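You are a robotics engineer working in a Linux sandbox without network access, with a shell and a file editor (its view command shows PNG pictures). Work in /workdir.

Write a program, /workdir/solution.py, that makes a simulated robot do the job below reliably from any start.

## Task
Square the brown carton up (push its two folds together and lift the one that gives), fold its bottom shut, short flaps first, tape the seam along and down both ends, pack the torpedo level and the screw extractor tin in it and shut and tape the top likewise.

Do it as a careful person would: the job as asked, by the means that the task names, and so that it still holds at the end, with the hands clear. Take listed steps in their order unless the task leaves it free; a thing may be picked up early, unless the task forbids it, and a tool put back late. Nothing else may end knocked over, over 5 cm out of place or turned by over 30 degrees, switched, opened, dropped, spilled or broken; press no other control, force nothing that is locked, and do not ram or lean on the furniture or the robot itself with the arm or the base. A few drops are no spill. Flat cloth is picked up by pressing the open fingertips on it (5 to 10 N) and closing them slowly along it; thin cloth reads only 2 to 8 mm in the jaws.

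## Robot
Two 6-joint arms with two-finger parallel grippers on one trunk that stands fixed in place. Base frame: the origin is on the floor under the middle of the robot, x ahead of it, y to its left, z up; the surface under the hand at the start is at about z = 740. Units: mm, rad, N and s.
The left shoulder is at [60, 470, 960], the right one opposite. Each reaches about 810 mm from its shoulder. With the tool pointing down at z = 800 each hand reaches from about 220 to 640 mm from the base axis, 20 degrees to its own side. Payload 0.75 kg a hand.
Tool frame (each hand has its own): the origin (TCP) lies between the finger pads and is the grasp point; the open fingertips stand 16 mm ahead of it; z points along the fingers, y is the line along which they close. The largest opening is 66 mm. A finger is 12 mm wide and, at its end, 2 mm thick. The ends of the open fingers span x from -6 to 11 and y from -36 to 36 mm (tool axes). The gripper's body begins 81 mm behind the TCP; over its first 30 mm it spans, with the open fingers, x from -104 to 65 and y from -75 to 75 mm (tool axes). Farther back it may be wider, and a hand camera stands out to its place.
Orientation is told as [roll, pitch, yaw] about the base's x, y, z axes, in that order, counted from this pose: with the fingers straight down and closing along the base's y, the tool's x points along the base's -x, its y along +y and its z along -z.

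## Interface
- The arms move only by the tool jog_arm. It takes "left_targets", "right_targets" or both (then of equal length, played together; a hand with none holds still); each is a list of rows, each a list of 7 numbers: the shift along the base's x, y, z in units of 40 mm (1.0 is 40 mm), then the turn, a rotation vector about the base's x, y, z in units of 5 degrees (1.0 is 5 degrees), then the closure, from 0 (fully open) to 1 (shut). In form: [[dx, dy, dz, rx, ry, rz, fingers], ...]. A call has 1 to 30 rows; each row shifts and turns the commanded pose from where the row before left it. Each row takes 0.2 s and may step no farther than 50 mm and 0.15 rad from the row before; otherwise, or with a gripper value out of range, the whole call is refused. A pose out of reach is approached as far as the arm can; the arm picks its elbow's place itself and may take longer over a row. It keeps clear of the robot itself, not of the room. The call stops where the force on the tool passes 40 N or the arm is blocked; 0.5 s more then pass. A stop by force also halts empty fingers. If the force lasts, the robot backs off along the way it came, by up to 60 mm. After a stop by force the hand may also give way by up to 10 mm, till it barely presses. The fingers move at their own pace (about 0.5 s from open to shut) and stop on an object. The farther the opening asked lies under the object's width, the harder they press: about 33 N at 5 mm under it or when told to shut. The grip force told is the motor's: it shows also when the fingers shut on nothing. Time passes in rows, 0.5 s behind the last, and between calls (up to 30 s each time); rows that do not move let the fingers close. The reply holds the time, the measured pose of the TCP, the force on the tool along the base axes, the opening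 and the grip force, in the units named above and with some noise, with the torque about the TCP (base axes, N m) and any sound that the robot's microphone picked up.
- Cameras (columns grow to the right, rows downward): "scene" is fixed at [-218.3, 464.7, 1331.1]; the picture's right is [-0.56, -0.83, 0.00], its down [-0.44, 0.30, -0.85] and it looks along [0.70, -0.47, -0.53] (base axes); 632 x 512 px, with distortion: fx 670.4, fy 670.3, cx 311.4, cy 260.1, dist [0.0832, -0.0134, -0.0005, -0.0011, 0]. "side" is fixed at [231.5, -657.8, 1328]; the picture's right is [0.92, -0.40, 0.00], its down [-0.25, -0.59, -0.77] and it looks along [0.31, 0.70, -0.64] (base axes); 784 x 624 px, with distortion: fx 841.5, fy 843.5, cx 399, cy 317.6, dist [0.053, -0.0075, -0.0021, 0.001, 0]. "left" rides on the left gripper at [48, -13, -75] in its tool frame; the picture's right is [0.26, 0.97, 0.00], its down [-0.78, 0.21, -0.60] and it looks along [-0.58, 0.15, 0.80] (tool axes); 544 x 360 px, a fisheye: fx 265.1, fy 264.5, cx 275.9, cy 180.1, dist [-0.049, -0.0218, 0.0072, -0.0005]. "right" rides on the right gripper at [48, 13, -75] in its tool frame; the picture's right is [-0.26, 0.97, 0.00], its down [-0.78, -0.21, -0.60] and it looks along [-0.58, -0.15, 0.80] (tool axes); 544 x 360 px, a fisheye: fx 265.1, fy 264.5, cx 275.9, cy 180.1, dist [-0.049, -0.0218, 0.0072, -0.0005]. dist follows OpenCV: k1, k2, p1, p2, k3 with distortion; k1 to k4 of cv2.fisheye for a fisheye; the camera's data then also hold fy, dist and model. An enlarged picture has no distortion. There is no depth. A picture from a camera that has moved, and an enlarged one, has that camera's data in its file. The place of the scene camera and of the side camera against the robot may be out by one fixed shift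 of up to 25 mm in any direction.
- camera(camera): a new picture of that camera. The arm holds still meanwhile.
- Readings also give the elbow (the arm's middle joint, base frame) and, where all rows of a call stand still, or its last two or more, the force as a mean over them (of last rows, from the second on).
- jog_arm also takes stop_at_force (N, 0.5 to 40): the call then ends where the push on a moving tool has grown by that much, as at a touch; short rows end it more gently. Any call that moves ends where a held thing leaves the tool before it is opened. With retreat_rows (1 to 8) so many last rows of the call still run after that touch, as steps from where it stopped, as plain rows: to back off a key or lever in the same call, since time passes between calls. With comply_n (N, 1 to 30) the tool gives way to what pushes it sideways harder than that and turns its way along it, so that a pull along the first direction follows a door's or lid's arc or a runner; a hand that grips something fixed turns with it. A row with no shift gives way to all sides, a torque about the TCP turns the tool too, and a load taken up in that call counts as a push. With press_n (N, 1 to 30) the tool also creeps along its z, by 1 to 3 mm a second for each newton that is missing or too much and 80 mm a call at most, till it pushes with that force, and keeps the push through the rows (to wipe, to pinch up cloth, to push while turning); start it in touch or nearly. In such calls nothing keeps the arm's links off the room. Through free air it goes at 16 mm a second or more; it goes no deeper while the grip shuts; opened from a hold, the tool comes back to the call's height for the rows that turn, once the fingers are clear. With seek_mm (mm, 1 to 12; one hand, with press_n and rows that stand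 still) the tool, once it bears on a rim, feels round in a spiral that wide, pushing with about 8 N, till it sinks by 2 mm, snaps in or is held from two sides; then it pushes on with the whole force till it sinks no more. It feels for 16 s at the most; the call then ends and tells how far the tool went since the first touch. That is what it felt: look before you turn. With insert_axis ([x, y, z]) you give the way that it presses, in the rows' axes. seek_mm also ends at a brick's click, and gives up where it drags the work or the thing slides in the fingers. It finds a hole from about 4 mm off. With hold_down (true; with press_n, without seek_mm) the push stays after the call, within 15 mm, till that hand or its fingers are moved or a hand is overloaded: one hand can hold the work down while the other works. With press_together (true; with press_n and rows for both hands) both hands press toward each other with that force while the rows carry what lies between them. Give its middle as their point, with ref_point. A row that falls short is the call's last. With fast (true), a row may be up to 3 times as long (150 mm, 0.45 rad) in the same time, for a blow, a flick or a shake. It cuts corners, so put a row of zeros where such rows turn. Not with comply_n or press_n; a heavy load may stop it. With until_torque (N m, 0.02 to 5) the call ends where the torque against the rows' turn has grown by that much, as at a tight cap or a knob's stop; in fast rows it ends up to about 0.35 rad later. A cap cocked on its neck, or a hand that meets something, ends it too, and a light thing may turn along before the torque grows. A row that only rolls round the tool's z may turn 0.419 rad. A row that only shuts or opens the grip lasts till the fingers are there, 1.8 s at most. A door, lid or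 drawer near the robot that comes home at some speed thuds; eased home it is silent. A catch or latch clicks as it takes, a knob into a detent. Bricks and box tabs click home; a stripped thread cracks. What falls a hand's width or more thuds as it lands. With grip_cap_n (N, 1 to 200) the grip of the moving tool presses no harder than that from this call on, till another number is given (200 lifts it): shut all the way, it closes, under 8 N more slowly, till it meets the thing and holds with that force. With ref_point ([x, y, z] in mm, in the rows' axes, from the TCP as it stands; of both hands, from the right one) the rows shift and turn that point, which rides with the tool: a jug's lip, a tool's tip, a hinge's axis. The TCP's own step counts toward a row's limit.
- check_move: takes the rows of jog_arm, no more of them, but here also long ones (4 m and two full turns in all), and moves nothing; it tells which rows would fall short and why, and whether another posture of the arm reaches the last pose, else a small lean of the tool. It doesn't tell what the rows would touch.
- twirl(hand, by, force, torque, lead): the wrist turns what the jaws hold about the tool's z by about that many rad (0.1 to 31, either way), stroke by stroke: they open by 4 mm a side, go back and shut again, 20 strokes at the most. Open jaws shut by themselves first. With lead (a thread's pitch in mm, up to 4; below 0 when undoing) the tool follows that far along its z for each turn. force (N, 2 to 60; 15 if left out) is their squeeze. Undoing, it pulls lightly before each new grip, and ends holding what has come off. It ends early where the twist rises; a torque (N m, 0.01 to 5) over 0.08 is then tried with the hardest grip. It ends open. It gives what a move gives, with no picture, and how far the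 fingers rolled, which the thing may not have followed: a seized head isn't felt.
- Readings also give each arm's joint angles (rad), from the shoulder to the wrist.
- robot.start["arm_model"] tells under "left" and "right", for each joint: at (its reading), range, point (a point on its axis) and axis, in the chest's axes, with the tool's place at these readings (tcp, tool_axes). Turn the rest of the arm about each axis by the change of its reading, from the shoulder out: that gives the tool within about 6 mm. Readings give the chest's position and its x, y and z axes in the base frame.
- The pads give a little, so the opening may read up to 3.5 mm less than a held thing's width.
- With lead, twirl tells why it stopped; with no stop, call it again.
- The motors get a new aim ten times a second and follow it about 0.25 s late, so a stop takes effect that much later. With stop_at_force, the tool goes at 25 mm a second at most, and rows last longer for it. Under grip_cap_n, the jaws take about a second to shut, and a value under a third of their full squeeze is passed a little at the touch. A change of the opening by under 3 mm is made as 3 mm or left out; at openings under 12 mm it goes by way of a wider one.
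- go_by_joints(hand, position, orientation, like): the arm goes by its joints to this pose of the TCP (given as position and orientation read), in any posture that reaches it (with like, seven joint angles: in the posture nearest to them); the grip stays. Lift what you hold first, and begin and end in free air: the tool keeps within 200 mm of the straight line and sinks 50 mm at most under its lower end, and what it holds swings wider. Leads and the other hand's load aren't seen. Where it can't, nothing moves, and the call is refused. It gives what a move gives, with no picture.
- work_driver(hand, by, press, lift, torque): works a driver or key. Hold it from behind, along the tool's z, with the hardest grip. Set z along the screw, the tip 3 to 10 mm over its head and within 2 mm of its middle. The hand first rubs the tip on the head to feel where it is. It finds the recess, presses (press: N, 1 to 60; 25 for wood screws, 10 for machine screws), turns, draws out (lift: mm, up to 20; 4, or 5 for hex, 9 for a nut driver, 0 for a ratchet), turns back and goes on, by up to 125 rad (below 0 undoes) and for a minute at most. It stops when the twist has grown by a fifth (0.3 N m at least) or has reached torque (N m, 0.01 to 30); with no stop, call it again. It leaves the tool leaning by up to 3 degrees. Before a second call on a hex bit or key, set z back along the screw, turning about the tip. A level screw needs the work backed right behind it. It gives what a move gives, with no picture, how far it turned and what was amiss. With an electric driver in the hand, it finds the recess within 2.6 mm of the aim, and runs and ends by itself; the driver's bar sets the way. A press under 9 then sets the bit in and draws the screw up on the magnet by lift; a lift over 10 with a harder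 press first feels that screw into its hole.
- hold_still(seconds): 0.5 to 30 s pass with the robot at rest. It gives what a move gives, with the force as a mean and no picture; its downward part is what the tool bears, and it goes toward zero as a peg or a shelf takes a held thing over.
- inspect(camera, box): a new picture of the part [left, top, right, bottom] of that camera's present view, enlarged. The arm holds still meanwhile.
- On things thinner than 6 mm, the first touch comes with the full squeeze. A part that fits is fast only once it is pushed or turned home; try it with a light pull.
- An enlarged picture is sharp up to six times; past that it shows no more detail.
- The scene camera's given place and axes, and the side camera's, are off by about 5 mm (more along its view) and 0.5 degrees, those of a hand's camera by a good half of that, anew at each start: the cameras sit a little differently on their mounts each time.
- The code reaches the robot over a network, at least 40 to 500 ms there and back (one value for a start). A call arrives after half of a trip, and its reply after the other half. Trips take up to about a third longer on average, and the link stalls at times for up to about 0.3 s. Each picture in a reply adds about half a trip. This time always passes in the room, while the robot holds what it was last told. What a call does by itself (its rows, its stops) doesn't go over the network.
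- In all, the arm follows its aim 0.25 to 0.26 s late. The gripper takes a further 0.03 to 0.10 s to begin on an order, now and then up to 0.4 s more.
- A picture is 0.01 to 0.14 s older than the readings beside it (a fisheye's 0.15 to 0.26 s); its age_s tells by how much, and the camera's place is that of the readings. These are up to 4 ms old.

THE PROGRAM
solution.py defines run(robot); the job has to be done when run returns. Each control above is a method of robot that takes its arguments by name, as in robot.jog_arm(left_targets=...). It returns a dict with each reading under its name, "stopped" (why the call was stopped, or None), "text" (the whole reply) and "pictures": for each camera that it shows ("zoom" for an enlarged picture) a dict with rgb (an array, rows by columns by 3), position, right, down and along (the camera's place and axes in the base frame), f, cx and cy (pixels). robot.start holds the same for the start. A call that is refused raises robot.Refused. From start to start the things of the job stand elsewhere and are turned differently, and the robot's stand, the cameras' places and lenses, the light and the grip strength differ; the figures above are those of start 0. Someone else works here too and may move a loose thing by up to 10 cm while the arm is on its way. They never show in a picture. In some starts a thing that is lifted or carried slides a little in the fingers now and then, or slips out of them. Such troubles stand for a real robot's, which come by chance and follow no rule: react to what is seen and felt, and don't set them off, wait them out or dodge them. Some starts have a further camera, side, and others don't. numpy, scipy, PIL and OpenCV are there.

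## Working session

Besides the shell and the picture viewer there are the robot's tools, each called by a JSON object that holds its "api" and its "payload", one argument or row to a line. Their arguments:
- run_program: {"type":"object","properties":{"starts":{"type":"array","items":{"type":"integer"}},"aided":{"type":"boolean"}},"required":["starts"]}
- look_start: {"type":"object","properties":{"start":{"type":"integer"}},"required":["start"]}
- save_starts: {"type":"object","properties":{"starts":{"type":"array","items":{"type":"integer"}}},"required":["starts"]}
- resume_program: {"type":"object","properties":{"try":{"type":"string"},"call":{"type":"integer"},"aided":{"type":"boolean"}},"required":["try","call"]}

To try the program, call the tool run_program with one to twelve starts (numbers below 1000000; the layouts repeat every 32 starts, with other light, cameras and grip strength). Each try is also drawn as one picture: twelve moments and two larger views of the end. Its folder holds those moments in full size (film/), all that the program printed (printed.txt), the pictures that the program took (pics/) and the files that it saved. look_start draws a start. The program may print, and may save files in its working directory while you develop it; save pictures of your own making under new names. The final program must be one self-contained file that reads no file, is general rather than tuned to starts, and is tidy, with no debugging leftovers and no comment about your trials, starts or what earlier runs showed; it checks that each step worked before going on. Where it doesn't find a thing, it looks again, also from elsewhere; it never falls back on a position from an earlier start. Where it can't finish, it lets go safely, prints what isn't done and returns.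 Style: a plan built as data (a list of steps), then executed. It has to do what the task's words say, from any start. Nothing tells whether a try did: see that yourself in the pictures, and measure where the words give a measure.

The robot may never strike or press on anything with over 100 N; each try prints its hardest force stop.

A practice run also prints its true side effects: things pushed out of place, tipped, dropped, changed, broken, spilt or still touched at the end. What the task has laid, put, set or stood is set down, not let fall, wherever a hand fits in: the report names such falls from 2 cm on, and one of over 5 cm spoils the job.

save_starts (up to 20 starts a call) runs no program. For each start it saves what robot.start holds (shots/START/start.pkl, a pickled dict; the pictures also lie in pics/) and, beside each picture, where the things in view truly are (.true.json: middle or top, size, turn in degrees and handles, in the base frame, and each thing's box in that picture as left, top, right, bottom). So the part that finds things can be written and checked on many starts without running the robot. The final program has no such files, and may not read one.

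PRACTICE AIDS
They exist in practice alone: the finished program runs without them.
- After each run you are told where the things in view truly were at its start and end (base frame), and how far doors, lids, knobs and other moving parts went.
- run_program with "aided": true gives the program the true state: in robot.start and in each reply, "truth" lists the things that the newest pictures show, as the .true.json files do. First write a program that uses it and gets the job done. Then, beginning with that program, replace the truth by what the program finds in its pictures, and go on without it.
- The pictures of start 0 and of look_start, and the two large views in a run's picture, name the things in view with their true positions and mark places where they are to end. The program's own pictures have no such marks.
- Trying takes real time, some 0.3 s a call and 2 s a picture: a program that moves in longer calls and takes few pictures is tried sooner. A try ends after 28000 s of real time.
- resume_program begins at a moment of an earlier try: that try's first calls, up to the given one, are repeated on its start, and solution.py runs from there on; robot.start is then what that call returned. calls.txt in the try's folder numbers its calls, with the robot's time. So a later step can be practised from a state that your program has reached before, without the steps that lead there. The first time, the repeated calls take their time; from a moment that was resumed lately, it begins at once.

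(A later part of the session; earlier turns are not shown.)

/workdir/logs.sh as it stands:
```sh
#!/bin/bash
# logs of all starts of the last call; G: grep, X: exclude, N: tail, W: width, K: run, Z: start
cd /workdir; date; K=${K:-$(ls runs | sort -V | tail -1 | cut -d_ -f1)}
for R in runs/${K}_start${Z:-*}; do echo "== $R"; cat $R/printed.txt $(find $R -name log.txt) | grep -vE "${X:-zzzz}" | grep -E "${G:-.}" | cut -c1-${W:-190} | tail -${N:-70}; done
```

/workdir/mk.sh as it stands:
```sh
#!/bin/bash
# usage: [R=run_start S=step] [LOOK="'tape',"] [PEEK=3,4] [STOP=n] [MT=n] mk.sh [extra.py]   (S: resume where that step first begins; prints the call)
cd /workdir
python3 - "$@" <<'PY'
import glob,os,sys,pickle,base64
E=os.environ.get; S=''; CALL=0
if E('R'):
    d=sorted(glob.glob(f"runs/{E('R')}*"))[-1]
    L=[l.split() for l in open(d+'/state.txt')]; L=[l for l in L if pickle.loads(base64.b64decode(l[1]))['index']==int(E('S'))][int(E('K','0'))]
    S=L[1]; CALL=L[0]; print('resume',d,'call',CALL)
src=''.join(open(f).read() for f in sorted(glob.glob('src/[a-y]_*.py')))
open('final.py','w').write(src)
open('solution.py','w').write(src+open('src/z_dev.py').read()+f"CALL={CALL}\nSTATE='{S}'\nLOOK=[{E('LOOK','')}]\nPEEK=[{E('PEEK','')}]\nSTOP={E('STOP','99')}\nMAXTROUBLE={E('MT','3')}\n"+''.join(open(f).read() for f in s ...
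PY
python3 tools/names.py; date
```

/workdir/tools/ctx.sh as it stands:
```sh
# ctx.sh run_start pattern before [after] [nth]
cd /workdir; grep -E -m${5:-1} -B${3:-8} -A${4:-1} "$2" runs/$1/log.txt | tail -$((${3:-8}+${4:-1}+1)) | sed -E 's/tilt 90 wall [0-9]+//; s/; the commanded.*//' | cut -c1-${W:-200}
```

{"api": "run_program", "payload": {
  "starts": [18,24,5,9,17,21,10,11,20,27],
  "aided": true
}}

```text
start 18: the program ran to its end; ended at 134 s after 81 calls; force stops 0; side effects: none; picture: runs/091_start18/film.png
truly, at the start (base frame, mm): torpedo level middle [480.0, 122.0, 759.0], turned 180.0 degrees; brown carton inside top [384.0, -219.0, 828.0], turned -88.0 degrees; screw extractor tin middle [451.0, -19.0, 755.0], turned 116.0 degrees; brown carton back wall middle [436.0, -387.0, 752.0], turned to 178.0 degrees (shut 90.0, open 0.0); brown carton back bottom flap middle [342.0, -391.0, 752.0], turned to 0.0 degrees (shut 90.0, open 0.0); brown carton front bottom flap middle [335.0, -221.0, 742.0], turned to 0.0 degrees (shut 90.0, open 0.0); brown carton left bottom flap middle [338.0, -186.0, 749.0], turned to 0.0 degrees (shut 90.0, open 0.0); brown carton left wall middle [427.0, -182.0, 749.0], turned to 2.0 degrees (shut 90.0, open 0.0); brown carton right bottom flap middle [348.0, -426.0, 745.0], turned to -0.0 degrees (shut 90.0, open 0.0); brown carton right wall middle [437.0, -422.0, 745.0], turned to 2.0 degrees (shut 90.0, open 0.0); brown carton back top flap middle [530.0, -383.0, 752.0], turned to 0.0 degrees (shut 90.0, open 0.0); brown carton front top flap middle [523.0, -213.0, 742.0], turned to 0.0 degrees (shut 90.0, open 0.0); brown carton left top flap middle [517.0, -178.0, 749.0], turned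 to 0.0 degrees (shut 90.0, open 0.0); brown carton right top flap middle [527.0, -418.0, 745.0], turned to -0.0 degrees (shut 90.0, open 0.0); red tape gun middle [513.0, -613.0, 769.0], turned 5.0 degrees
truly, at the end (base frame, mm): torpedo level middle [548.0, 405.0, 759.0], turned -179.0 degrees; brown carton inside top [379.0, -216.0, 828.0], turned -85.0 degrees; screw extractor tin middle [541.0, 336.0, 755.0], turned -179.0 degrees; red tape gun middle [523.0, -561.0, 769.0], turned 12.0 degrees; brown carton right wall middle [441.0, -417.0, 745.0], turned to 2.0 degrees (shut 90.0, open 0.0); brown carton right top flap middle [530.0, -409.0, 745.0], turned to -0.0 degrees (shut 90.0, open 0.0); brown carton back wall middle [438.0, -382.0, 752.0], turned to 178.0 degrees (shut 90.0, open 0.0); brown carton right bottom flap middle [351.0, -424.0, 745.0], turned to -0.0 degrees (shut 90.0, open 0.0); brown carton back top flap middle [531.0, -374.0, 752.0], turned to 0.0 degrees (shut 90.0, open 0.0); brown carton back bottom flap middle [344.0, -390.0, 752.0], turned to 0.0 degrees (shut 90.0, open 0.0); brown carton front top flap middle [517.0, -205.0, 742.0], turned to 0.0 degrees (shut 90.0, open 0.0); brown carton front bottom flap middle [330.0, -220.0, 742.0], turned to 0.0 degrees (shut 90.0, open 0.0)
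truly, parts that move: brown carton back wall turns from 90 (shut) to 0 (open) degrees: 178 at the start, 178 to 178 on the way, 178 at the end; brown carton back bottom flap turns from 90 (shut) to 0 (open) degrees: 0 at the start, 0 to 0 on the way, 0 at the end; brown carton front bottom flap turns from 90 (shut) to 0 (open) degrees: 0 at the start, 0 to 0 on the way, 0 at the end; brown carton left bottom flap turns from 90 (shut) to 0 (open) degrees: 0 at the start, 0 to 0 on the way, 0 at the end; brown carton left wall turns from 90 (shut) to 0 (open) degrees: 2 at the start, 2 to 2 on the way, 2 at the end; brown carton right bottom flap turns from 90 (shut) to 0 (open) degrees: -0 at the start, -0 to -0 on the way, -0 at the end; brown carton right wall turns from 90 (shut) to 0 (open) degrees: 2 at the start, 2 to 2 on the way, 2 at the end; brown carton back top flap turns from 90 (shut) to 0 (open) degrees: 0 at the start, 0 to 0 on the way, 0 at the end

start 24: the program ran to its end; ended at 126 s after 70 calls; force stops 0; side effects: none; picture: runs/091_start24/film.png
truly, at the start (base frame, mm): brown carton middle [420.0, -165.0, 742.0], turned -90.0 degrees; torpedo level middle [654.0, 104.0, 759.0], turned -88.0 degrees; brown carton inside top [375.0, -165.0, 828.0], turned -90.0 degrees; screw extractor tin middle [353.0, 1.0, 755.0], turned -172.0 degrees; brown carton back wall middle [420.0, -335.0, 752.0], turned to 178.0 degrees (shut 90.0, open 0.0); brown carton back bottom flap middle [326.0, -335.0, 752.0], turned to 0.0 degrees (shut 90.0, open 0.0); brown carton front bottom flap middle [326.0, -165.0, 742.0], turned to 0.0 degrees (shut 90.0, open 0.0); brown carton back top flap middle [514.0, -335.0, 752.0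], turned to 0.0 degrees (shut 90.0, open 0.0); brown carton left bottom flap middle [330.0, -130.0, 749.0], turned to 0.0 degrees (shut 90.0, open 0.0); brown carton left wall middle [420.0, -130.0, 749.0], turned to 2.0 degrees (shut 90.0, open 0.0); brown carton front top flap middle [514.0, -165.0, 742.0], turned to 0.0 degrees (shut 90.0, open 0.0); brown carton left top flap middle [510.0, -130.0, 749.0], turned to 0.0 degrees (shut 90.0, open 0.0); red tape gun middle [463.0, -613.0, 769.0], turned 5.0 degrees
truly, at the end (base frame, mm): brown carton middle [420.0, -165.0, 742.0], turned -90.0 degrees; torpedo level middle [544.0, 404.0, 759.0], turned 0.0 degrees; brown carton inside top [375.0, -165.0, 828.0], turned -90.0 degrees; screw extractor tin middle [336.0, 403.0, 755.0], turned 179.0 degrees; red tape gun middle [506.0, -569.0, 769.0], turned 11.0 degrees; brown carton right top flap middle [510.0, -370.0, 745.0], turned to -0.0 degrees (shut 90.0, open 0.0); brown carton right wall middle [420.0, -370.0, 745.0], turned to 2.0 degrees (shut 90.0, open 0.0); brown carton back top flap middle [514.0, -335.0, 752.0], turned to 0.0 degrees (shut 90.0, open 0.0); brown carton back wall middle [420.0, -335.0, 752.0], turned to 178.0 degrees (shut 90.0, open 0.0); brown carton right bottom flap middle [330.0, -370.0, 745.0], turned to -0.0 degrees (shut 90.0, open 0.0); brown carton back bottom flap middle [326.0, -335.0, 752.0], turned to 0.0 degrees (shut 90.0, open 0.0)
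truly, parts that move: brown carton back wall turns from 90 (shut) to 0 (open) degrees: 178 at the start, 178 to 178 on the way, 178 at the end; brown carton back bottom flap turns from 90 (shut) to 0 (open) degrees: 0 at the start, 0 to 0 on the way, 0 at the end; brown carton front bottom flap turns from 90 (shut) to 0 (open) degrees: 0 at the start, 0 to 0 on the way, 0 at the end; brown carton back top flap turns from 90 (shut) to 0 (open) degrees: 0 at the start, 0 to 0 on the way, 0 at the end; brown carton left bottom flap turns from 90 (shut) to 0 (open) degrees: 0 at the start, 0 to 0 on the way, 0 at the end; brown carton left wall turns from 90 (shut) to 0 (open) degrees: 2 at the start, 2 to 2 on the way, 2 at the end; brown carton front top flap turns from 90 (shut) to 0 (open) degrees: 0 at the start, 0 to 0 on the way, 0 at the end; brown carton left top flap turns from 90 (shut) to 0 (open) degrees: 0 at the start, 0 to 0 on the way, 0 at the end

start 5: the program ran to its end; ended at 102 s after 59 calls; force stops 0; side effects: none; picture: runs/091_start5/film.png
truly, at the start (base frame, mm): brown carton middle [365.0, -68.0, 742.0], turned -104.0 degrees; torpedo level middle [439.0, 254.0, 759.0], turned 108.0 degrees; brown carton inside top [322.0, -57.0, 828.0], turned -104.0 degrees; screw extractor tin middle [275.0, 212.0, 755.0], turned 144.0 degrees; brown carton back wall middle [324.0, -233.0, 752.0], turned to 178.0 degrees (shut 90.0, open 0.0); brown carton back bottom flap middle [233.0, -210.0, 752.0], turned to 0.0 degrees (shut 90.0, open 0.0); brown carton left wall middle [374.0, -34.0, 749.0], turned to 2.0 degrees (shut 90.0, open 0.0); brown carton front bottom flap middle [274.0, -45.0, 742.0], turned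 to 0.0 degrees (shut 90.0, open 0.0); brown carton left bottom flap middle [287.0, -12.0, 749.0], turned to 0.0 degrees (shut 90.0, open 0.0); brown carton back top flap middle [415.0, -256.0, 752.0], turned to 0.0 degrees (shut 90.0, open 0.0); brown carton front top flap middle [457.0, -91.0, 742.0], turned to 0.0 degrees (shut 90.0, open 0.0); brown carton left top flap middle [461.0, -56.0, 749.0], turned to 0.0 degrees (shut 90.0, open 0.0); leaflet middle [682.0, -158.0, 873.0], turned -98.0 degrees
truly, at the end (base frame, mm): brown carton middle [365.0, -68.0, 742.0], turned -104.0 degrees; torpedo level middle [549.0, 399.0, 759.0], turned 180.0 degrees; brown carton inside top [322.0, -57.0, 828.0], turned -104.0 degrees; screw extractor tin middle [544.0, 327.0, 755.0], turned 179.0 degrees; red tape gun middle [507.0, -573.0, 769.0], turned 12.0 degrees; brown carton right top flap middle [403.0, -289.0, 745.0], turned to -0.0 degrees (shut 90.0, open 0.0); brown carton back top flap middle [415.0, -256.0, 752.0], turned to 0.0 degrees (shut 90.0, open 0.0); brown carton right wall middle [316.0, -267.0, 745.0], turned to 2.0 degrees (shut 90.0, open 0.0); brown carton left top flap middle [461.0, -56.0, 749.0], turned to 0.0 degrees (shut 90.0, open 0.0); brown carton left wall middle [374.0, -34.0, 749.0], turned to 2.0 degrees (shut 90.0, open 0.0); brown carton back wall middle [324.0, -233.0, 752.0], turned to 178.0 degrees (shut 90.0, open 0.0)
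truly, parts that move: brown carton back wall turns from 90 (shut) to 0 (open) degrees: 178 at the start, 178 to 178 on the way, 178 at the end; brown carton back bottom flap turns from 90 (shut) to 0 (open) degrees: 0 at the start, 0 to 0 on the way, 0 at the end; brown carton left wall turns from 90 (shut) to 0 (open) degrees: 2 at the start, 2 to 2 on the way, 2 at the end; brown carton front bottom flap turns from 90 (shut) to 0 (open) degrees: 0 at the start, 0 to 0 on the way, 0 at the end; brown carton left bottom flap turns from 90 (shut) to 0 (open) degrees: 0 at the start, 0 to 0 on the way, 0 at the end; brown carton back top flap turns from 90 (shut) to 0 (open) degrees: 0 at the start, 0 to 0 on the way, 0 at the end; brown carton front top flap turns from 90 (shut) to 0 (open) degrees: 0 at the start, 0 to 0 on the way, 0 at the end; brown carton left top flap turns from 90 (shut) to 0 (open) degrees: 0 at the start, 0 to 0 on the way, 0 at the end

start 9: the program ran to its end; ended at 143 s after 77 calls; force stops 0; side effects: none; picture: runs/091_start9/film.png
truly, at the start (base frame, mm): brown carton middle [475.0, -65.0, 742.0], turned -75.0 degrees; torpedo level middle [426.0, 240.0, 759.0], turned -152.0 degrees; brown carton inside top [432.0, -77.0, 828.0], turned -75.0 degrees; screw extractor tin middle [624.0, 194.0, 755.0], turned 46.0 degrees; brown carton left bottom flap middle [379.0, -54.0, 749.0], turned to 0.0 degrees (shut 90.0, open 0.0); brown carton front bottom flap middle [385.0, -89.0, 742.0], turned to 0.0 degrees (shut 90.0, open 0.0); brown carton left wall middle [466.0, -31.0, 749.0], turned to 2.0 degrees (shut 90.0, open 0.0); brown carton back bottom flap middle [428.0, -253.0, 752.0], turned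 to 0.0 degrees (shut 90.0, open 0.0); brown carton back wall middle [518.0, -230.0, 752.0], turned to 178.0 degrees (shut 90.0, open 0.0); brown carton left top flap middle [553.0, -8.0, 749.0], turned to 0.0 degrees (shut 90.0, open 0.0); brown carton front top flap middle [566.0, -41.0, 742.0], turned to 0.0 degrees (shut 90.0, open 0.0)
truly, at the end (base frame, mm): brown carton middle [475.0, -65.0, 742.0], turned -75.0 degrees; torpedo level middle [535.0, 411.0, 759.0], turned -179.0 degrees; brown carton inside top [432.0, -77.0, 828.0], turned -75.0 degrees; screw extractor tin middle [539.0, 342.0, 755.0], turned 1.0 degrees; red tape gun middle [521.0, -561.0, 769.0], turned 13.0 degrees; brown carton right bottom flap middle [440.0, -286.0, 745.0], turned to -0.0 degrees (shut 90.0, open 0.0); brown carton right wall middle [527.0, -264.0, 745.0], turned to 2.0 degrees (shut 90.0, open 0.0); brown carton left top flap middle [553.0, -8.0, 749.0], turned to 0.0 degrees (shut 90.0, open 0.0); brown carton back bottom flap middle [428.0, -253.0, 752.0], turned to 0.0 degrees (shut 90.0, open 0.0); brown carton back wall middle [518.0, -230.0, 752.0], turned to 178.0 degrees (shut 90.0, open 0.0); brown carton left wall middle [466.0, -31.0, 749.0], turned to 2.0 degrees (shut 90.0, open 0.0); brown carton front top flap middle [566.0, -41.0, 742.0], turned to 0.0 degrees (shut 90.0, open 0.0); brown carton back top flap middle [609.0, -206.0, 752.0], turned to -0.0 degrees (shut 90.0, open 0.0); brown carton left bottom flap middle [379.0, -54.0, 749.0], turned to 0.0 degrees (shut 90.0, open 0.0)
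truly, parts that move: brown carton left bottom flap turns from 90 (shut) to 0 (open) degrees: 0 at the start, 0 to 0 on the way, 0 at the end; brown carton front bottom flap turns from 90 (shut) to 0 (open) degrees: 0 at the start, 0 to 0 on the way, 0 at the end; brown carton left wall turns from 90 (shut) to 0 (open) degrees: 2 at the start, 2 to 2 on the way, 2 at the end; brown carton back bottom flap turns from 90 (shut) to 0 (open) degrees: 0 at the start, 0 to 0 on the way, 0 at the end; brown carton back wall turns from 90 (shut) to 0 (open) degrees: 178 at the start, 178 to 178 on the way, 178 at the end; brown carton left top flap turns from 90 (shut) to 0 (open) degrees: 0 at the start, 0 to 0 on the way, 0 at the end; brown carton front top flap turns from 90 (shut) to 0 (open) degrees: 0 at the start, 0 to 0 on the way, 0 at the end; brown carton back top flap turns from 90 (shut) to 0 (open) degrees: -0 at the start, -0 to -0 on the way, -0 at the end

start 17: the program ran to its end; ended at 125 s after 80 calls; force stops 0; side effects: none; picture: runs/091_start17/film.png
truly, at the start (base frame, mm): brown carton middle [424.0, -177.0, 742.0], turned -106.0 degrees; torpedo level middle [433.0, 144.0, 759.0], turned -107.0 degrees; brown carton inside top [381.0, -165.0, 828.0], turned -106.0 degrees; screw extractor tin middle [291.0, 66.0, 755.0], turned 74.0 degrees; brown carton back wall middle [378.0, -340.0, 752.0], turned to 178.0 degrees (shut 90.0, open 0.0); brown carton back top flap middle [468.0, -366.0, 752.0], turned to 0.0 degrees (shut 90.0, open 0.0); brown carton right wall middle [368.0, -374.0, 745.0], turned to 2.0 degrees (shut 90.0, open 0.0); brown carton right top flap middle [455.0, -399.0, 745.0], turned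 to -0.0 degrees (shut 90.0, open 0.0); brown carton back bottom flap middle [288.0, -315.0, 752.0], turned to 0.0 degrees (shut 90.0, open 0.0); brown carton left bottom flap middle [347.0, -119.0, 749.0], turned to 0.0 degrees (shut 90.0, open 0.0); brown carton right bottom flap middle [282.0, -350.0, 745.0], turned to -0.0 degrees (shut 90.0, open 0.0); brown carton front top flap middle [514.0, -202.0, 742.0], turned to 0.0 degrees (shut 90.0, open 0.0); brown carton left wall middle [434.0, -143.0, 749.0], turned to 2.0 degrees (shut 90.0, open 0.0); brown carton left top flap middle [520.0, -168.0, 749.0], turned to 0.0 degrees (shut 90.0, open 0.0); brown carton front bottom flap middle [334.0, -151.0, 742.0], turned to 0.0 degrees (shut 90.0, open 0.0); red tape gun middle [409.0, -575.0, 769.0], turned 2.0 degrees
truly, at the end (base frame, mm): brown carton middle [424.0, -177.0, 742.0], turned -106.0 degrees; torpedo level middle [537.0, 402.0, 759.0], turned 0.0 degrees; brown carton inside top [381.0, -165.0, 828.0], turned -106.0 degrees; screw extractor tin middle [531.0, 332.0, 755.0], turned 0.0 degrees; brown carton back wall middle [378.0, -340.0, 752.0], turned to 178.0 degrees (shut 90.0, open 0.0); brown carton right wall middle [368.0, -374.0, 745.0], turned to 2.0 degrees (shut 90.0, open 0.0); brown carton back bottom flap middle [288.0, -315.0, 752.0], turned to 0.0 degrees (shut 90.0, open 0.0); brown carton back top flap middle [468.0, -366.0, 752.0], turned to 0.0 degrees (shut 90.0, open 0.0); brown carton right bottom flap middle [282.0, -350.0, 745.0], turned to -0.0 degrees (shut 90.0, open 0.0); brown carton right top flap middle [455.0, -399.0, 745.0], turned to -0.0 degrees (shut 90.0, open 0.0); brown carton front bottom flap middle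 [334.0, -151.0, 742.0], turned to 0.0 degrees (shut 90.0, open 0.0); brown carton left wall middle [434.0, -143.0, 749.0], turned to 2.0 degrees (shut 90.0, open 0.0); brown carton front top flap middle [514.0, -202.0, 742.0], turned to 0.0 degrees (shut 90.0, open 0.0); brown carton left bottom flap middle [347.0, -119.0, 749.0], turned to 0.0 degrees (shut 90.0, open 0.0); brown carton left top flap middle [520.0, -168.0, 749.0], turned to 0.0 degrees (shut 90.0, open 0.0); red tape gun middle [510.0, -567.0, 769.0], turned 12.0 degrees
truly, parts that move: brown carton back wall turns from 90 (shut) to 0 (open) degrees: 178 at the start, 178 to 178 on the way, 178 at the end; brown carton back top flap turns from 90 (shut) to 0 (open) degrees: 0 at the start, 0 to 0 on the way, 0 at the end; brown carton right wall turns from 90 (shut) to 0 (open) degrees: 2 at the start, 2 to 2 on the way, 2 at the end; brown carton right top flap turns from 90 (shut) to 0 (open) degrees: -0 at the start, -0 to -0 on the way, -0 at the end; brown carton back bottom flap turns from 90 (shut) to 0 (open) degrees: 0 at the start, 0 to 0 on the way, 0 at the end; brown carton left bottom flap turns from 90 (shut) to 0 (open) degrees: 0 at the start, 0 to 0 on the way, 0 at the end; brown carton right bottom flap turns from 90 (shut) to 0 (open) degrees: -0 at the start, -0 to -0 on the way, -0 at the end; brown carton front top flap turns from 90 (shut) to 0 (open) degrees: 0 at the start, 0 to 0 on the way, 0 at the end

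start 21: the program ran to its end; ended at 120 s after 77 calls; force stops 0; side effects: none; picture: runs/091_start21/film.png
truly, at the start (base frame, mm): brown carton middle [475.0, -163.0, 742.0], turned -71.0 degrees; torpedo level middle [442.0, 96.0, 759.0], turned -139.0 degrees; brown carton inside top [433.0, -177.0, 828.0], turned -71.0 degrees; screw extractor tin middle [603.0, 137.0, 755.0], turned -19.0 degrees; brown carton front bottom flap middle [387.0, -193.0, 742.0], turned to 0.0 degrees (shut 90.0, open 0.0); brown carton left bottom flap middle [379.0, -159.0, 749.0], turned to 0.0 degrees (shut 90.0, open 0.0); brown carton left wall middle [464.0, -129.0, 749.0], turned to 2.0 degrees (shut 90.0, open 0.0); brown carton back bottom flap middle [442.0, -354.0, 752.0], turned to 0.0 degrees (shut 90.0, open 0.0); brown carton back wall middle [531.0, -323.0, 752.0], turned to 178.0 degrees (shut 90.0, open 0.0); brown carton left top flap middle [549.0, -100.0, 749.0], turned to 0.0 degrees (shut 90.0, open 0.0); brown carton front top flap middle [564.0, -132.0, 742.0], turned to 0.0 degrees (shut 90.0, open 0.0); brown carton back top flap middle [619.0, -293.0, 752.0], turned to 0.0 degrees (shut 90.0, open 0.0); leaflet middle [811.0, -227.0, 873.0], turned -86.0 degrees
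truly, at the end (base frame, mm): brown carton middle [475.0, -163.0, 742.0], turned -71.0 degrees; torpedo level middle [349.0, 402.0, 759.0], turned -180.0 degrees; brown carton inside top [433.0, -177.0, 828.0], turned -71.0 degrees; screw extractor tin middle [547.0, 404.0, 755.0], turned 0.0 degrees; red tape gun middle [519.0, -566.0, 769.0], turned 12.0 degrees; brown carton right bottom flap middle [457.0, -386.0, 745.0], turned to -0.0 degrees (shut 90.0, open 0.0); brown carton back bottom flap middle [442.0, -354.0, 752.0], turned to 0.0 degrees (shut 90.0, open 0.0); brown carton back wall middle [531.0, -323.0, 752.0], turned to 178.0 degrees (shut 90.0, open 0.0); brown carton back top flap middle [619.0, -293.0, 752.0], turned to 0.0 degrees (shut 90.0, open 0.0)
truly, parts that move: brown carton front bottom flap turns from 90 (shut) to 0 (open) degrees: 0 at the start, 0 to 0 on the way, 0 at the end; brown carton left bottom flap turns from 90 (shut) to 0 (open) degrees: 0 at the start, 0 to 0 on the way, 0 at the end; brown carton left wall turns from 90 (shut) to 0 (open) degrees: 2 at the start, 2 to 2 on the way, 2 at the end; brown carton back bottom flap turns from 90 (shut) to 0 (open) degrees: 0 at the start, 0 to 0 on the way, 0 at the end; brown carton back wall turns from 90 (shut) to 0 (open) degrees: 178 at the start, 178 to 178 on the way, 178 at the end; brown carton left top flap turns from 90 (shut) to 0 (open) degrees: 0 at the start, 0 to 0 on the way, 0 at the end; brown carton front top flap turns from 90 (shut) to 0 (open) degrees: 0 at the start, 0 to 0 on the way, 0 at the end; brown carton back top flap turns from 90 (shut) to 0 (open) degrees: 0 at the start, 0 to 0 on the way, 0 at the end

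start 10: the program ran to its end; ended at 137 s after 86 calls; force stops 0; side effects: none; picture: runs/091_start10/film.png
truly, at the start (base frame, mm): brown carton middle [370.0, -215.0, 742.0], turned -90.0 degrees; torpedo level middle [317.0, 5.0, 759.0], turned -19.0 degrees; brown carton inside top [325.0, -215.0, 828.0], turned -90.0 degrees; screw extractor tin middle [534.0, -29.0, 755.0], turned 50.0 degrees; brown carton back top flap middle [464.0, -385.0, 752.0], turned to 0.0 degrees (shut 90.0, open 0.0); brown carton back wall middle [370.0, -385.0, 752.0], turned to 178.0 degrees (shut 90.0, open 0.0); brown carton left wall middle [370.0, -180.0, 749.0], turned to 2.0 degrees (shut 90.0, open 0.0); brown carton right top flap middle [460.0, -420.0, 745.0], turned to -0.0 degrees (shut 90.0, open 0.0); brown carton right wall middle [370.0, -420.0, 745.0], turned to 2.0 degrees (shut 90.0, open 0.0); brown carton left bottom flap middle [280.0, -180.0, 749.0], turned to 0.0 degrees (shut 90.0, open 0.0); brown carton left top flap middle [460.0, -180.0, 749.0], turned to 0.0 degrees (shut 90.0, open 0.0); brown carton back bottom flap middle [276.0, -385.0, 752.0], turned to 0.0 degrees (shut 90.0, open 0.0); brown carton right bottom flap middle [280.0, -420.0, 745.0], turned to -0.0 degrees (shut 90.0, open 0.0); brown carton front bottom flap middle [276.0, -215.0, 742.0], turned to 0.0 degrees (shut 90.0, open 0.0); brown carton front top flap middle [464.0, -215.0, 742.0], turned to 0.0 degrees (shut 90.0, open 0.0); red tape gun middle [413.0, -663.0, 769.0], turned 5.0 degrees
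truly, at the end (base frame, mm): brown carton middle [370.0, -215.0, 742.0], turned -90.0 degrees; torpedo level middle [539.0, 400.0, 759.0], turned -1.0 degrees; brown carton inside top [325.0, -215.0, 828.0], turned -90.0 degrees; screw extractor tin middle [531.0, 332.0, 755.0], turned 0.0 degrees; brown carton back wall middle [370.0, -385.0, 752.0], turned to 178.0 degrees (shut 90.0, open 0.0); brown carton back top flap middle [464.0, -385.0, 752.0], turned to 0.0 degrees (shut 90.0, open 0.0); brown carton right wall middle [370.0, -420.0, 745.0], turned to 2.0 degrees (shut 90.0, open 0.0); brown carton back bottom flap middle [276.0, -385.0, 752.0], turned to 0.0 degrees (shut 90.0, open 0.0); brown carton right top flap middle [460.0, -420.0, 745.0], turned to -0.0 degrees (shut 90.0, open 0.0); brown carton right bottom flap middle [280.0, -420.0, 745.0], turned to -0.0 degrees (shut 90.0, open 0.0); brown carton left wall middle [370.0, -180.0, 749.0], turned to 2.0 degrees (shut 90.0, open 0.0); brown carton front top flap middle [464.0, -215.0, 742.0], turned to 0.0 degrees (shut 90.0, open 0.0); brown carton front bottom flap middle [276.0, -215.0, 742.0], turned to 0.0 degrees (shut 90.0, open 0.0); brown carton left top flap middle [460.0, -180.0, 749.0], turned to 0.0 degrees (shut 90.0, open 0.0); brown carton left bottom flap middle [280.0, -180.0, 749.0], turned to 0.0 degrees (shut 90.0, open 0.0); red tape gun middle [505.0, -571.0, 769.0], turned 11.0 degrees
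truly, parts that move: brown carton back top flap turns from 90 (shut) to 0 (open) degrees: 0 at the start, 0 to 0 on the way, 0 at the end; brown carton back wall turns from 90 (shut) to 0 (open) degrees: 178 at the start, 178 to 178 on the way, 178 at the end; brown carton left wall turns from 90 (shut) to 0 (open) degrees: 2 at the start, 2 to 2 on the way, 2 at the end; brown carton right top flap turns from 90 (shut) to 0 (open) degrees: -0 at the start, -0 to -0 on the way, -0 at the end; brown carton right wall turns from 90 (shut) to 0 (open) degrees: 2 at the start, 2 to 2 on the way, 2 at the end; brown carton left bottom flap turns from 90 (shut) to 0 (open) degrees: 0 at the start, 0 to 0 on the way, 0 at the end; brown carton left top flap turns from 90 (shut) to 0 (open) degrees: 0 at the start, 0 to 0 on the way, 0 at the end; brown carton back bottom flap turns from 90 (shut) to 0 (open) degrees: 0 at the start, 0 to 0 on the way, 0 at the end

start 11: the program ran to its end; ended at 150 s after 84 calls; force stops 0; side effects: none; picture: runs/091_start11/film.png
truly, at the start (base frame, mm): brown carton middle [433.0, -107.0, 742.0], turned -90.0 degrees; torpedo level middle [401.0, 202.0, 759.0], turned -78.0 degrees; brown carton inside top [389.0, -107.0, 828.0], turned -90.0 degrees; screw extractor tin middle [536.0, 162.0, 755.0], turned 58.0 degrees; brown carton front bottom flap middle [339.0, -107.0, 742.0], turned to 0.0 degrees (shut 90.0, open 0.0); brown carton left bottom flap middle [343.0, -72.0, 749.0], turned to 0.0 degrees (shut 90.0, open 0.0); brown carton back bottom flap middle [340.0, -277.0, 752.0], turned to 0.0 degrees (shut 90.0, open 0.0); brown carton left wall middle [433.0, -72.0, 749.0], turned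 to 2.0 degrees (shut 90.0, open 0.0); brown carton back wall middle [433.0, -277.0, 752.0], turned to 178.0 degrees (shut 90.0, open 0.0); brown carton right bottom flap middle [344.0, -312.0, 745.0], turned to -0.0 degrees (shut 90.0, open 0.0); brown carton right wall middle [434.0, -312.0, 745.0], turned to 2.0 degrees (shut 90.0, open 0.0); brown carton left top flap middle [523.0, -72.0, 749.0], turned to 0.0 degrees (shut 90.0, open 0.0); brown carton front top flap middle [527.0, -107.0, 742.0], turned to 0.0 degrees (shut 90.0, open 0.0); brown carton back top flap middle [527.0, -277.0, 752.0], turned to 0.0 degrees (shut 90.0, open 0.0); brown carton right top flap middle [523.0, -312.0, 745.0], turned to -0.0 degrees (shut 90.0, open 0.0)
truly, at the end (base frame, mm): brown carton middle [433.0, -107.0, 742.0], turned -90.0 degrees; torpedo level middle [525.0, 405.0, 759.0], turned 0.0 degrees; brown carton inside top [389.0, -107.0, 828.0], turned -90.0 degrees; screw extractor tin middle [548.0, 333.0, 755.0], turned 0.0 degrees; brown carton back bottom flap middle [340.0, -277.0, 752.0], turned to 0.0 degrees (shut 90.0, open 0.0); brown carton right bottom flap middle [344.0, -312.0, 745.0], turned to -0.0 degrees (shut 90.0, open 0.0); brown carton back wall middle [433.0, -277.0, 752.0], turned to 178.0 degrees (shut 90.0, open 0.0); brown carton right wall middle [434.0, -312.0, 745.0], turned to 2.0 degrees (shut 90.0, open 0.0); brown carton back top flap middle [527.0, -277.0, 752.0], turned to 0.0 degrees (shut 90.0, open 0.0); brown carton right top flap middle [523.0, -312.0, 745.0], turned to -0.0 degrees (shut 90.0, open 0.0); brown carton front bottom flap middle [339.0, -107.0, 742.0], turned to 0.0 degrees (shut 90.0, open 0.0); brown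 carton left bottom flap middle [343.0, -72.0, 749.0], turned to 0.0 degrees (shut 90.0, open 0.0); brown carton left wall middle [433.0, -72.0, 749.0], turned to 2.0 degrees (shut 90.0, open 0.0); red tape gun middle [516.0, -565.0, 769.0], turned 12.0 degrees; brown carton front top flap middle [527.0, -107.0, 742.0], turned to 0.0 degrees (shut 90.0, open 0.0); brown carton left top flap middle [523.0, -72.0, 749.0], turned to 0.0 degrees (shut 90.0, open 0.0)
truly, parts that move: brown carton front bottom flap turns from 90 (shut) to 0 (open) degrees: 0 at the start, 0 to 0 on the way, 0 at the end; brown carton left bottom flap turns from 90 (shut) to 0 (open) degrees: 0 at the start, 0 to 0 on the way, 0 at the end; brown carton back bottom flap turns from 90 (shut) to 0 (open) degrees: 0 at the start, 0 to 0 on the way, 0 at the end; brown carton left wall turns from 90 (shut) to 0 (open) degrees: 2 at the start, 2 to 2 on the way, 2 at the end; brown carton back wall turns from 90 (shut) to 0 (open) degrees: 178 at the start, 178 to 178 on the way, 178 at the end; brown carton right bottom flap turns from 90 (shut) to 0 (open) degrees: -0 at the start, -0 to -0 on the way, -0 at the end; brown carton right wall turns from 90 (shut) to 0 (open) degrees: 2 at the start, 2 to 2 on the way, 2 at the end; brown carton left top flap turns from 90 (shut) to 0 (open) degrees: 0 at the start, 0 to 0 on the way, 0 at the end

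start 20: the program ran to its end; ended at 125 s after 77 calls; force stops 0; side effects: none; picture: runs/091_start20/film.png
truly, at the start (base frame, mm): torpedo level middle [472.0, 152.0, 759.0], turned -78.0 degrees; brown carton inside top [387.0, -81.0, 828.0], turned -100.0 degrees; screw extractor tin middle [599.0, 135.0, 755.0], turned 101.0 degrees; brown carton front bottom flap middle [338.0, -72.0, 742.0], turned to 0.0 degrees (shut 90.0, open 0.0); brown carton left bottom flap middle [349.0, -39.0, 749.0], turned to 0.0 degrees (shut 90.0, open 0.0); brown carton back bottom flap middle [308.0, -240.0, 752.0], turned to 0.0 degrees (shut 90.0, open 0.0); brown carton left wall middle [437.0, -55.0, 749.0], turned to 2.0 degrees (shut 90.0, open 0.0); brown carton back wall middle [400.0, -256.0, 752.0], turned to 178.0 degrees (shut 90.0, open 0.0); brown carton right bottom flap middle [306.0, -275.0, 745.0], turned to -0.0 degrees (shut 90.0, open 0.0); brown carton right wall middle [394.0, -291.0, 745.0], turned to 2.0 degrees (shut 90.0, open 0.0); brown carton left top flap middle [526.0, -71.0, 749.0], turned to 0.0 degrees (shut 90.0, open 0.0); brown carton front top flap middle [523.0, -106.0, 742.0], turned to 0.0 degrees (shut 90.0, open 0.0); brown carton back top flap middle [493.0, -273.0, 752.0], turned to 0.0 degrees (shut 90.0, open 0.0); brown carton right top flap middle [483.0, -307.0, 745.0], turned to -0.0 degrees (shut 90.0, open 0.0)
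truly, at the end (base frame, mm): torpedo level middle [487.0, 409.0, 759.0], turned 1.0 degrees; brown carton inside top [387.0, -81.0, 828.0], turned -100.0 degrees; screw extractor tin middle [547.0, 338.0, 755.0], turned -180.0 degrees; red tape gun middle [515.0, -563.0, 769.0], turned 12.0 degrees; brown carton right top flap middle [483.0, -307.0, 745.0], turned to -0.0 degrees (shut 90.0, open 0.0); brown carton right wall middle [394.0, -291.0, 745.0], turned to 2.0 degrees (shut 90.0, open 0.0); brown carton back top flap middle [493.0, -273.0, 752.0], turned to 0.0 degrees (shut 90.0, open 0.0); brown carton back wall middle [400.0, -256.0, 752.0], turned to 178.0 degrees (shut 90.0, open 0.0); brown carton right bottom flap middle [306.0, -275.0, 745.0], turned to -0.0 degrees (shut 90.0, open 0.0); brown carton back bottom flap middle [308.0, -240.0, 752.0], turned to 0.0 degrees (shut 90.0, open 0.0); brown carton left wall middle [437.0, -55.0, 749.0], turned to 2.0 degrees (shut 90.0, open 0.0); brown carton left top flap middle [526.0, -71.0, 749.0], turned to 0.0 degrees (shut 90.0, open 0.0); brown carton left bottom flap middle [349.0, -39.0, 749.0], turned to 0.0 degrees (shut 90.0, open 0.0)
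truly, parts that move: brown carton front bottom flap turns from 90 (shut) to 0 (open) degrees: 0 at the start, 0 to 0 on the way, 0 at the end; brown carton left bottom flap turns from 90 (shut) to 0 (open) degrees: 0 at the start, 0 to 0 on the way, 0 at the end; brown carton back bottom flap turns from 90 (shut) to 0 (open) degrees: 0 at the start, 0 to 0 on the way, 0 at the end; brown carton left wall turns from 90 (shut) to 0 (open) degrees: 2 at the start, 2 to 2 on the way, 2 at the end; brown carton back wall turns from 90 (shut) to 0 (open) degrees: 178 at the start, 178 to 178 on the way, 178 at the end; brown carton right bottom flap turns from 90 (shut) to 0 (open) degrees: -0 at the start, -0 to -0 on the way, -0 at the end; brown carton right wall turns from 90 (shut) to 0 (open) degrees: 2 at the start, 2 to 2 on the way, 2 at the end; brown carton left top flap turns from 90 (shut) to 0 (open) degrees: 0 at the start, 0 to 0 on the way, 0 at the end

start 27: the program ran to its end; ended at 131 s after 90 calls; force stops 0; side effects: none; picture: runs/091_start27/film.png
truly, at the start (base frame, mm): brown carton middle [420.0, -65.0, 742.0], turned -90.0 degrees; torpedo level middle [617.0, 55.0, 759.0], turned 100.0 degrees; brown carton inside top [375.0, -65.0, 828.0], turned -90.0 degrees; screw extractor tin middle [599.0, 206.0, 755.0], turned 18.0 degrees; brown carton left bottom flap middle [330.0, -30.0, 749.0], turned to 0.0 degrees (shut 90.0, open 0.0); brown carton front bottom flap middle [326.0, -65.0, 742.0], turned to 0.0 degrees (shut 90.0, open 0.0); brown carton left wall middle [420.0, -30.0, 749.0], turned to 2.0 degrees (shut 90.0, open 0.0); brown carton back bottom flap middle [326.0, -235.0, 752.0], turned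 to 0.0 degrees (shut 90.0, open 0.0); brown carton right bottom flap middle [330.0, -270.0, 745.0], turned to -0.0 degrees (shut 90.0, open 0.0); brown carton back wall middle [420.0, -235.0, 752.0], turned to 178.0 degrees (shut 90.0, open 0.0); brown carton left top flap middle [510.0, -30.0, 749.0], turned to 0.0 degrees (shut 90.0, open 0.0); brown carton right wall middle [420.0, -270.0, 745.0], turned to 2.0 degrees (shut 90.0, open 0.0); brown carton front top flap middle [514.0, -65.0, 742.0], turned to 0.0 degrees (shut 90.0, open 0.0); brown carton back top flap middle [514.0, -235.0, 752.0], turned to 0.0 degrees (shut 90.0, open 0.0); brown carton right top flap middle [510.0, -270.0, 745.0], turned to -0.0 degrees (shut 90.0, open 0.0)
truly, at the end (base frame, mm): brown carton middle [420.0, -65.0, 742.0], turned -90.0 degrees; torpedo level middle [541.0, 336.0, 759.0], turned -179.0 degrees; brown carton inside top [375.0, -65.0, 828.0], turned -90.0 degrees; screw extractor tin middle [537.0, 406.0, 755.0], turned 0.0 degrees; red tape gun middle [514.0, -565.0, 769.0], turned 13.0 degrees; brown carton right top flap middle [510.0, -270.0, 745.0], turned to -0.0 degrees (shut 90.0, open 0.0); brown carton right wall middle [420.0, -270.0, 745.0], turned to 2.0 degrees (shut 90.0, open 0.0); brown carton left top flap middle [510.0, -30.0, 749.0], turned to 0.0 degrees (shut 90.0, open 0.0); brown carton right bottom flap middle [330.0, -270.0, 745.0], turned to -0.0 degrees (shut 90.0, open 0.0); brown carton back top flap middle [514.0, -235.0, 752.0], turned to 0.0 degrees (shut 90.0, open 0.0); brown carton back wall middle [420.0, -235.0, 752.0], turned to 178.0 degrees (shut 90.0, open 0.0); brown carton left wall middle [420.0, -30.0, 749.0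], turned to 2.0 degrees (shut 90.0, open 0.0); brown carton back bottom flap middle [326.0, -235.0, 752.0], turned to 0.0 degrees (shut 90.0, open 0.0); brown carton front top flap middle [514.0, -65.0, 742.0], turned to 0.0 degrees (shut 90.0, open 0.0); brown carton left bottom flap middle [330.0, -30.0, 749.0], turned to 0.0 degrees (shut 90.0, open 0.0)
truly, parts that move: brown carton left bottom flap turns from 90 (shut) to 0 (open) degrees: 0 at the start, 0 to 0 on the way, 0 at the end; brown carton front bottom flap turns from 90 (shut) to 0 (open) degrees: 0 at the start, 0 to 0 on the way, 0 at the end; brown carton left wall turns from 90 (shut) to 0 (open) degrees: 2 at the start, 2 to 2 on the way, 2 at the end; brown carton back bottom flap turns from 90 (shut) to 0 (open) degrees: 0 at the start, 0 to 0 on the way, 0 at the end; brown carton right bottom flap turns from 90 (shut) to 0 (open) degrees: -0 at the start, -0 to -0 on the way, -0 at the end; brown carton back wall turns from 90 (shut) to 0 (open) degrees: 178 at the start, 178 to 178 on the way, 178 at the end; brown carton left top flap turns from 90 (shut) to 0 (open) degrees: 0 at the start, 0 to 0 on the way, 0 at the end; brown carton right wall turns from 90 (shut) to 0 (open) degrees: 2 at the start, 2 to 2 on the way, 2 at the end
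```

```bash
cd /workdir; G='TROUBLE|END|CRASH|CHECK|Not done|UNSEEN' N=30 W=170 K=091 ./logs.sh; grep -E 'rake|STEP 2' -A1 runs/091_start24/log.txt | cut -c1-170 | head -30
```

```text
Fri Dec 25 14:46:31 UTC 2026
== runs/091_start10
END t=137/180 troubles 0
== runs/091_start11
TROUBLE stopped in row 6 (left hand): the held thing left the tool; the commanded pose is now the measured one
END t=149/187 troubles 1
== runs/091_start17
TROUBLE the fingers missed the torpedo level
END t=124/168 troubles 1
== runs/091_start18
END t=134/163 troubles 0
== runs/091_start20
END t=124/170 troubles 0
== runs/091_start21
END t=120/162 troubles 0
== runs/091_start24
END t=126/172 troubles 0
== runs/091_start27
END t=130/175 troubles 0
== runs/091_start5
END t=102/134 troubles 0
== runs/091_start9
END t=142/179 troubles 0
STEP 2 put the tin and the level aside t=61/92
m park:6/rake:14 #35 | l(669 96 847) e(-6 -1 -9) F(-18 8 3) w0
m park:6/rake:15 #36 | l(676 101 787) e(1 4 1) F(-19 7 7) w0
m park:6/rake:16 #37 | l(677 102 787) e(2 5 1) F(-12 6 12) w0
m park:6/rake:16 #38 | l(678 102 787) e(2 5 1) F(-14 6 16) w0
m park:6/rake:16 #39 | l(678 101 787) e(2 4 1) F(2 0 17) w0
m park:6/rake:16 #40 | l(677 102 787) e(2 5 1) F(11 -4 18) w0
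m park:6/rake:17 #41 | l(558 176 779) e(-5 11 -14) F(12 -7 3) w0 WARN {'left limit': '(31 58 66 180 0 180)', 'left jump': '(31 62 58 0 4 0)(31 48 68 0 48 0)'}
m park:6/rake:18 #42 | l(568 170 879) e(5 5 -3) F(-3 1 -7) w0
m park:6/rake:19 #43 | l(439 236 987) e(1 -5 10) F(14 -8 1) w66
  find level (528 180) -73 w22 ['0.72/48', '0.57/34', '0.38/23'] err (-3 1) -0.3 tilt 0
```

```bash
cd /workdir; W=170 tools/ctx.sh 091_start17 TROUBLE 10 12 1; MT=6 ./mk.sh
```

```text
STEP 2 put the tin and the level aside t=54/82
m park:6/take:8 #36 | l(432 151 897) e(-4 4 3) F(-12 11 0) w66
  find level (437 151) 73 w22 ['0.93/40', '0.46/18', '0.51/20'] err (-8 -1) -0.1 tilt 0
m park:6/take:14 #38 | l(434 153 813) e(-3 2 -1) F(2 0 4) w66
m park:6/take:15 #39 | l(439 150 815) e(2 -2 1) F(-12 10 1) w66
m park:6/take:15 #40 | l(436 153 811) e(-1 1 -3) F(8 -5 -1) w66
  again level (-4 -13 1) 0.38/26 err (-63 -2) 0.5 tilt 0
m park:6/take:20 #42 | l(435 153 768) e(-2 1 4) F(2 -1 5) w52
m park:6/take:22 #43 | l(439 152 764) e(2 0 0) F(-12 9 3) w52
m park:6/take:23 #44 | l(440 151 764) e(1 0 0) F(-3 3 4) w0
TROUBLE the fingers missed the torpedo level
   true (427 -177) -16 z742 tilt 0 wall 2 bottom 0 0 0 0 top 0 0 0 0 #45
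Trouble in the step 'put the tin and the level aside': the fingers missed the torpedo level
m let_go:10 #46 | l(439 152 800) e(-1 1 -9) F(0 1 -8) w66 | r(472 -597 970) e(-1 -1 0) F(0 1 -8) w66
m let_go:14 #47 | l(444 148 1018) e(5 -4 -2) F(-7 5 -6) w66
m let_go:14 #48 | r(474 -598 1019) e(2 -1 -1) F(0 -1 -8) w66
m let_go:19 #49 | l(379 329 1051) e(-1 -1 11) F(13 -6 4) w66
m let_go:19 #50 | r(381 -330 1046) e(1 0 6) F(12 4 2) w66
STEP 2 put the tin and the level aside t=79/111
m park:6/take:8 #51 | l(434 155 893) e(-3 3 -1) F(-12 10 0) w66
  find level (417 72) 81 w22 ['1.00/54', '0.46/26', '0.46/26'] err (-2 0) -0.1 tilt 0
m park:6/take:12 #53 | l(434 153 897) e(0 -2 -3) F(-2 2 -6) w66
m park:6/take:8 #54 | l(420 72 897) e(3 0 3) F(-12 15 -2) w66
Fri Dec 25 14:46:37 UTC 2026
```

```bash
cd /workdir; grep -h "  again" runs/08[4-9]_*/log.txt runs/09*/log.txt | awk '{for(i=1;i<=NF;i++) if($i ~ /^[01]\.[0-9]+\/[0-9]+$/){split($i,a,"/"); print a[1], $0}}' | sort -n | head -24 | cut -c1-120;  grep -h "  again" runs/08[4-9]_*/log.txt runs/09*/log.txt | wc -l
```

```text
0.00   again level (0 0 0) 0.00/0 err (15 -66) -1.6 tilt 0
0.00   again r tin (0 0 0) 0.00/0 err (-20 98) 8.8 tilt 0
0.00   again r tin (0 0 0) 0.00/0 err (78 20) 1.0 tilt 0
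0.02   again r tin (0 7 -1) 0.02/1 err (-24 -55) -1.4 tilt 0
0.03   again r tin (0 -1 -1) 0.03/1 err (49 26) -0.8 tilt 0
0.03   again r tin (0 -3 0) 0.03/1 err (-56 -18) 0.7 tilt 0
0.38   again level (-4 -13 1) 0.38/26 err (-63 -2) 0.5 tilt 0
0.43   again r tin (-1 0 0) 0.43/16 err (2 -3) 0.1 tilt 0
0.44   again e gun (1 -1 0) 0.44/56 err (-3 32) -1.0 tilt 176
0.45   again r tin (0 0 0) 0.45/18 err (4 -2) 0.4 tilt 0
0.48   again r tin (6 0 0) 0.48/20 err (-1 -2) 0.3 tilt 0
0.49   again r tin (5 -1 1) 0.49/19 err (-1 -3) 0.2 tilt 0
0.50   again level (5 -2 0) 0.50/21 err (3 2) 0.5 tilt 0
0.50   again r tin (3 1 0) 0.50/20 err (-1 -2) -0.2 tilt 0
0.54   again r tin (0 -1 0) 0.54/28 err (0 -1) -0.0 tilt 0
0.56   again r tin (-4 0 0) 0.56/20 err (4 -4) 0.0 tilt 0
0.59   again e gun (0 -1 0) 0.59/63 err (0 -1) 0.6 tilt 0
0.59   again r tin (-7 0 0) 0.59/33 err (-2 -1) -0.6 tilt 0
0.60   again e gun (0 -1 0) 0.60/59 err (-2 0) -0.1 tilt 0
0.60   again e gun (1 0 0) 0.60/54 err (1 1) 0.5 tilt 0
0.60   again e gun (7 -4 -1) 0.60/39 err (7 -7) -1.2 tilt 0
0.60   again level (3 0 0) 0.60/26 err (-1 1) -0.5 tilt 0
0.60   again r tin (2 -1 -1) 0.60/25 err (1 3) -0.5 tilt 0
0.61   again e gun (0 -1 0) 0.61/67 err (0 -4) -0.6 tilt 0
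393
```

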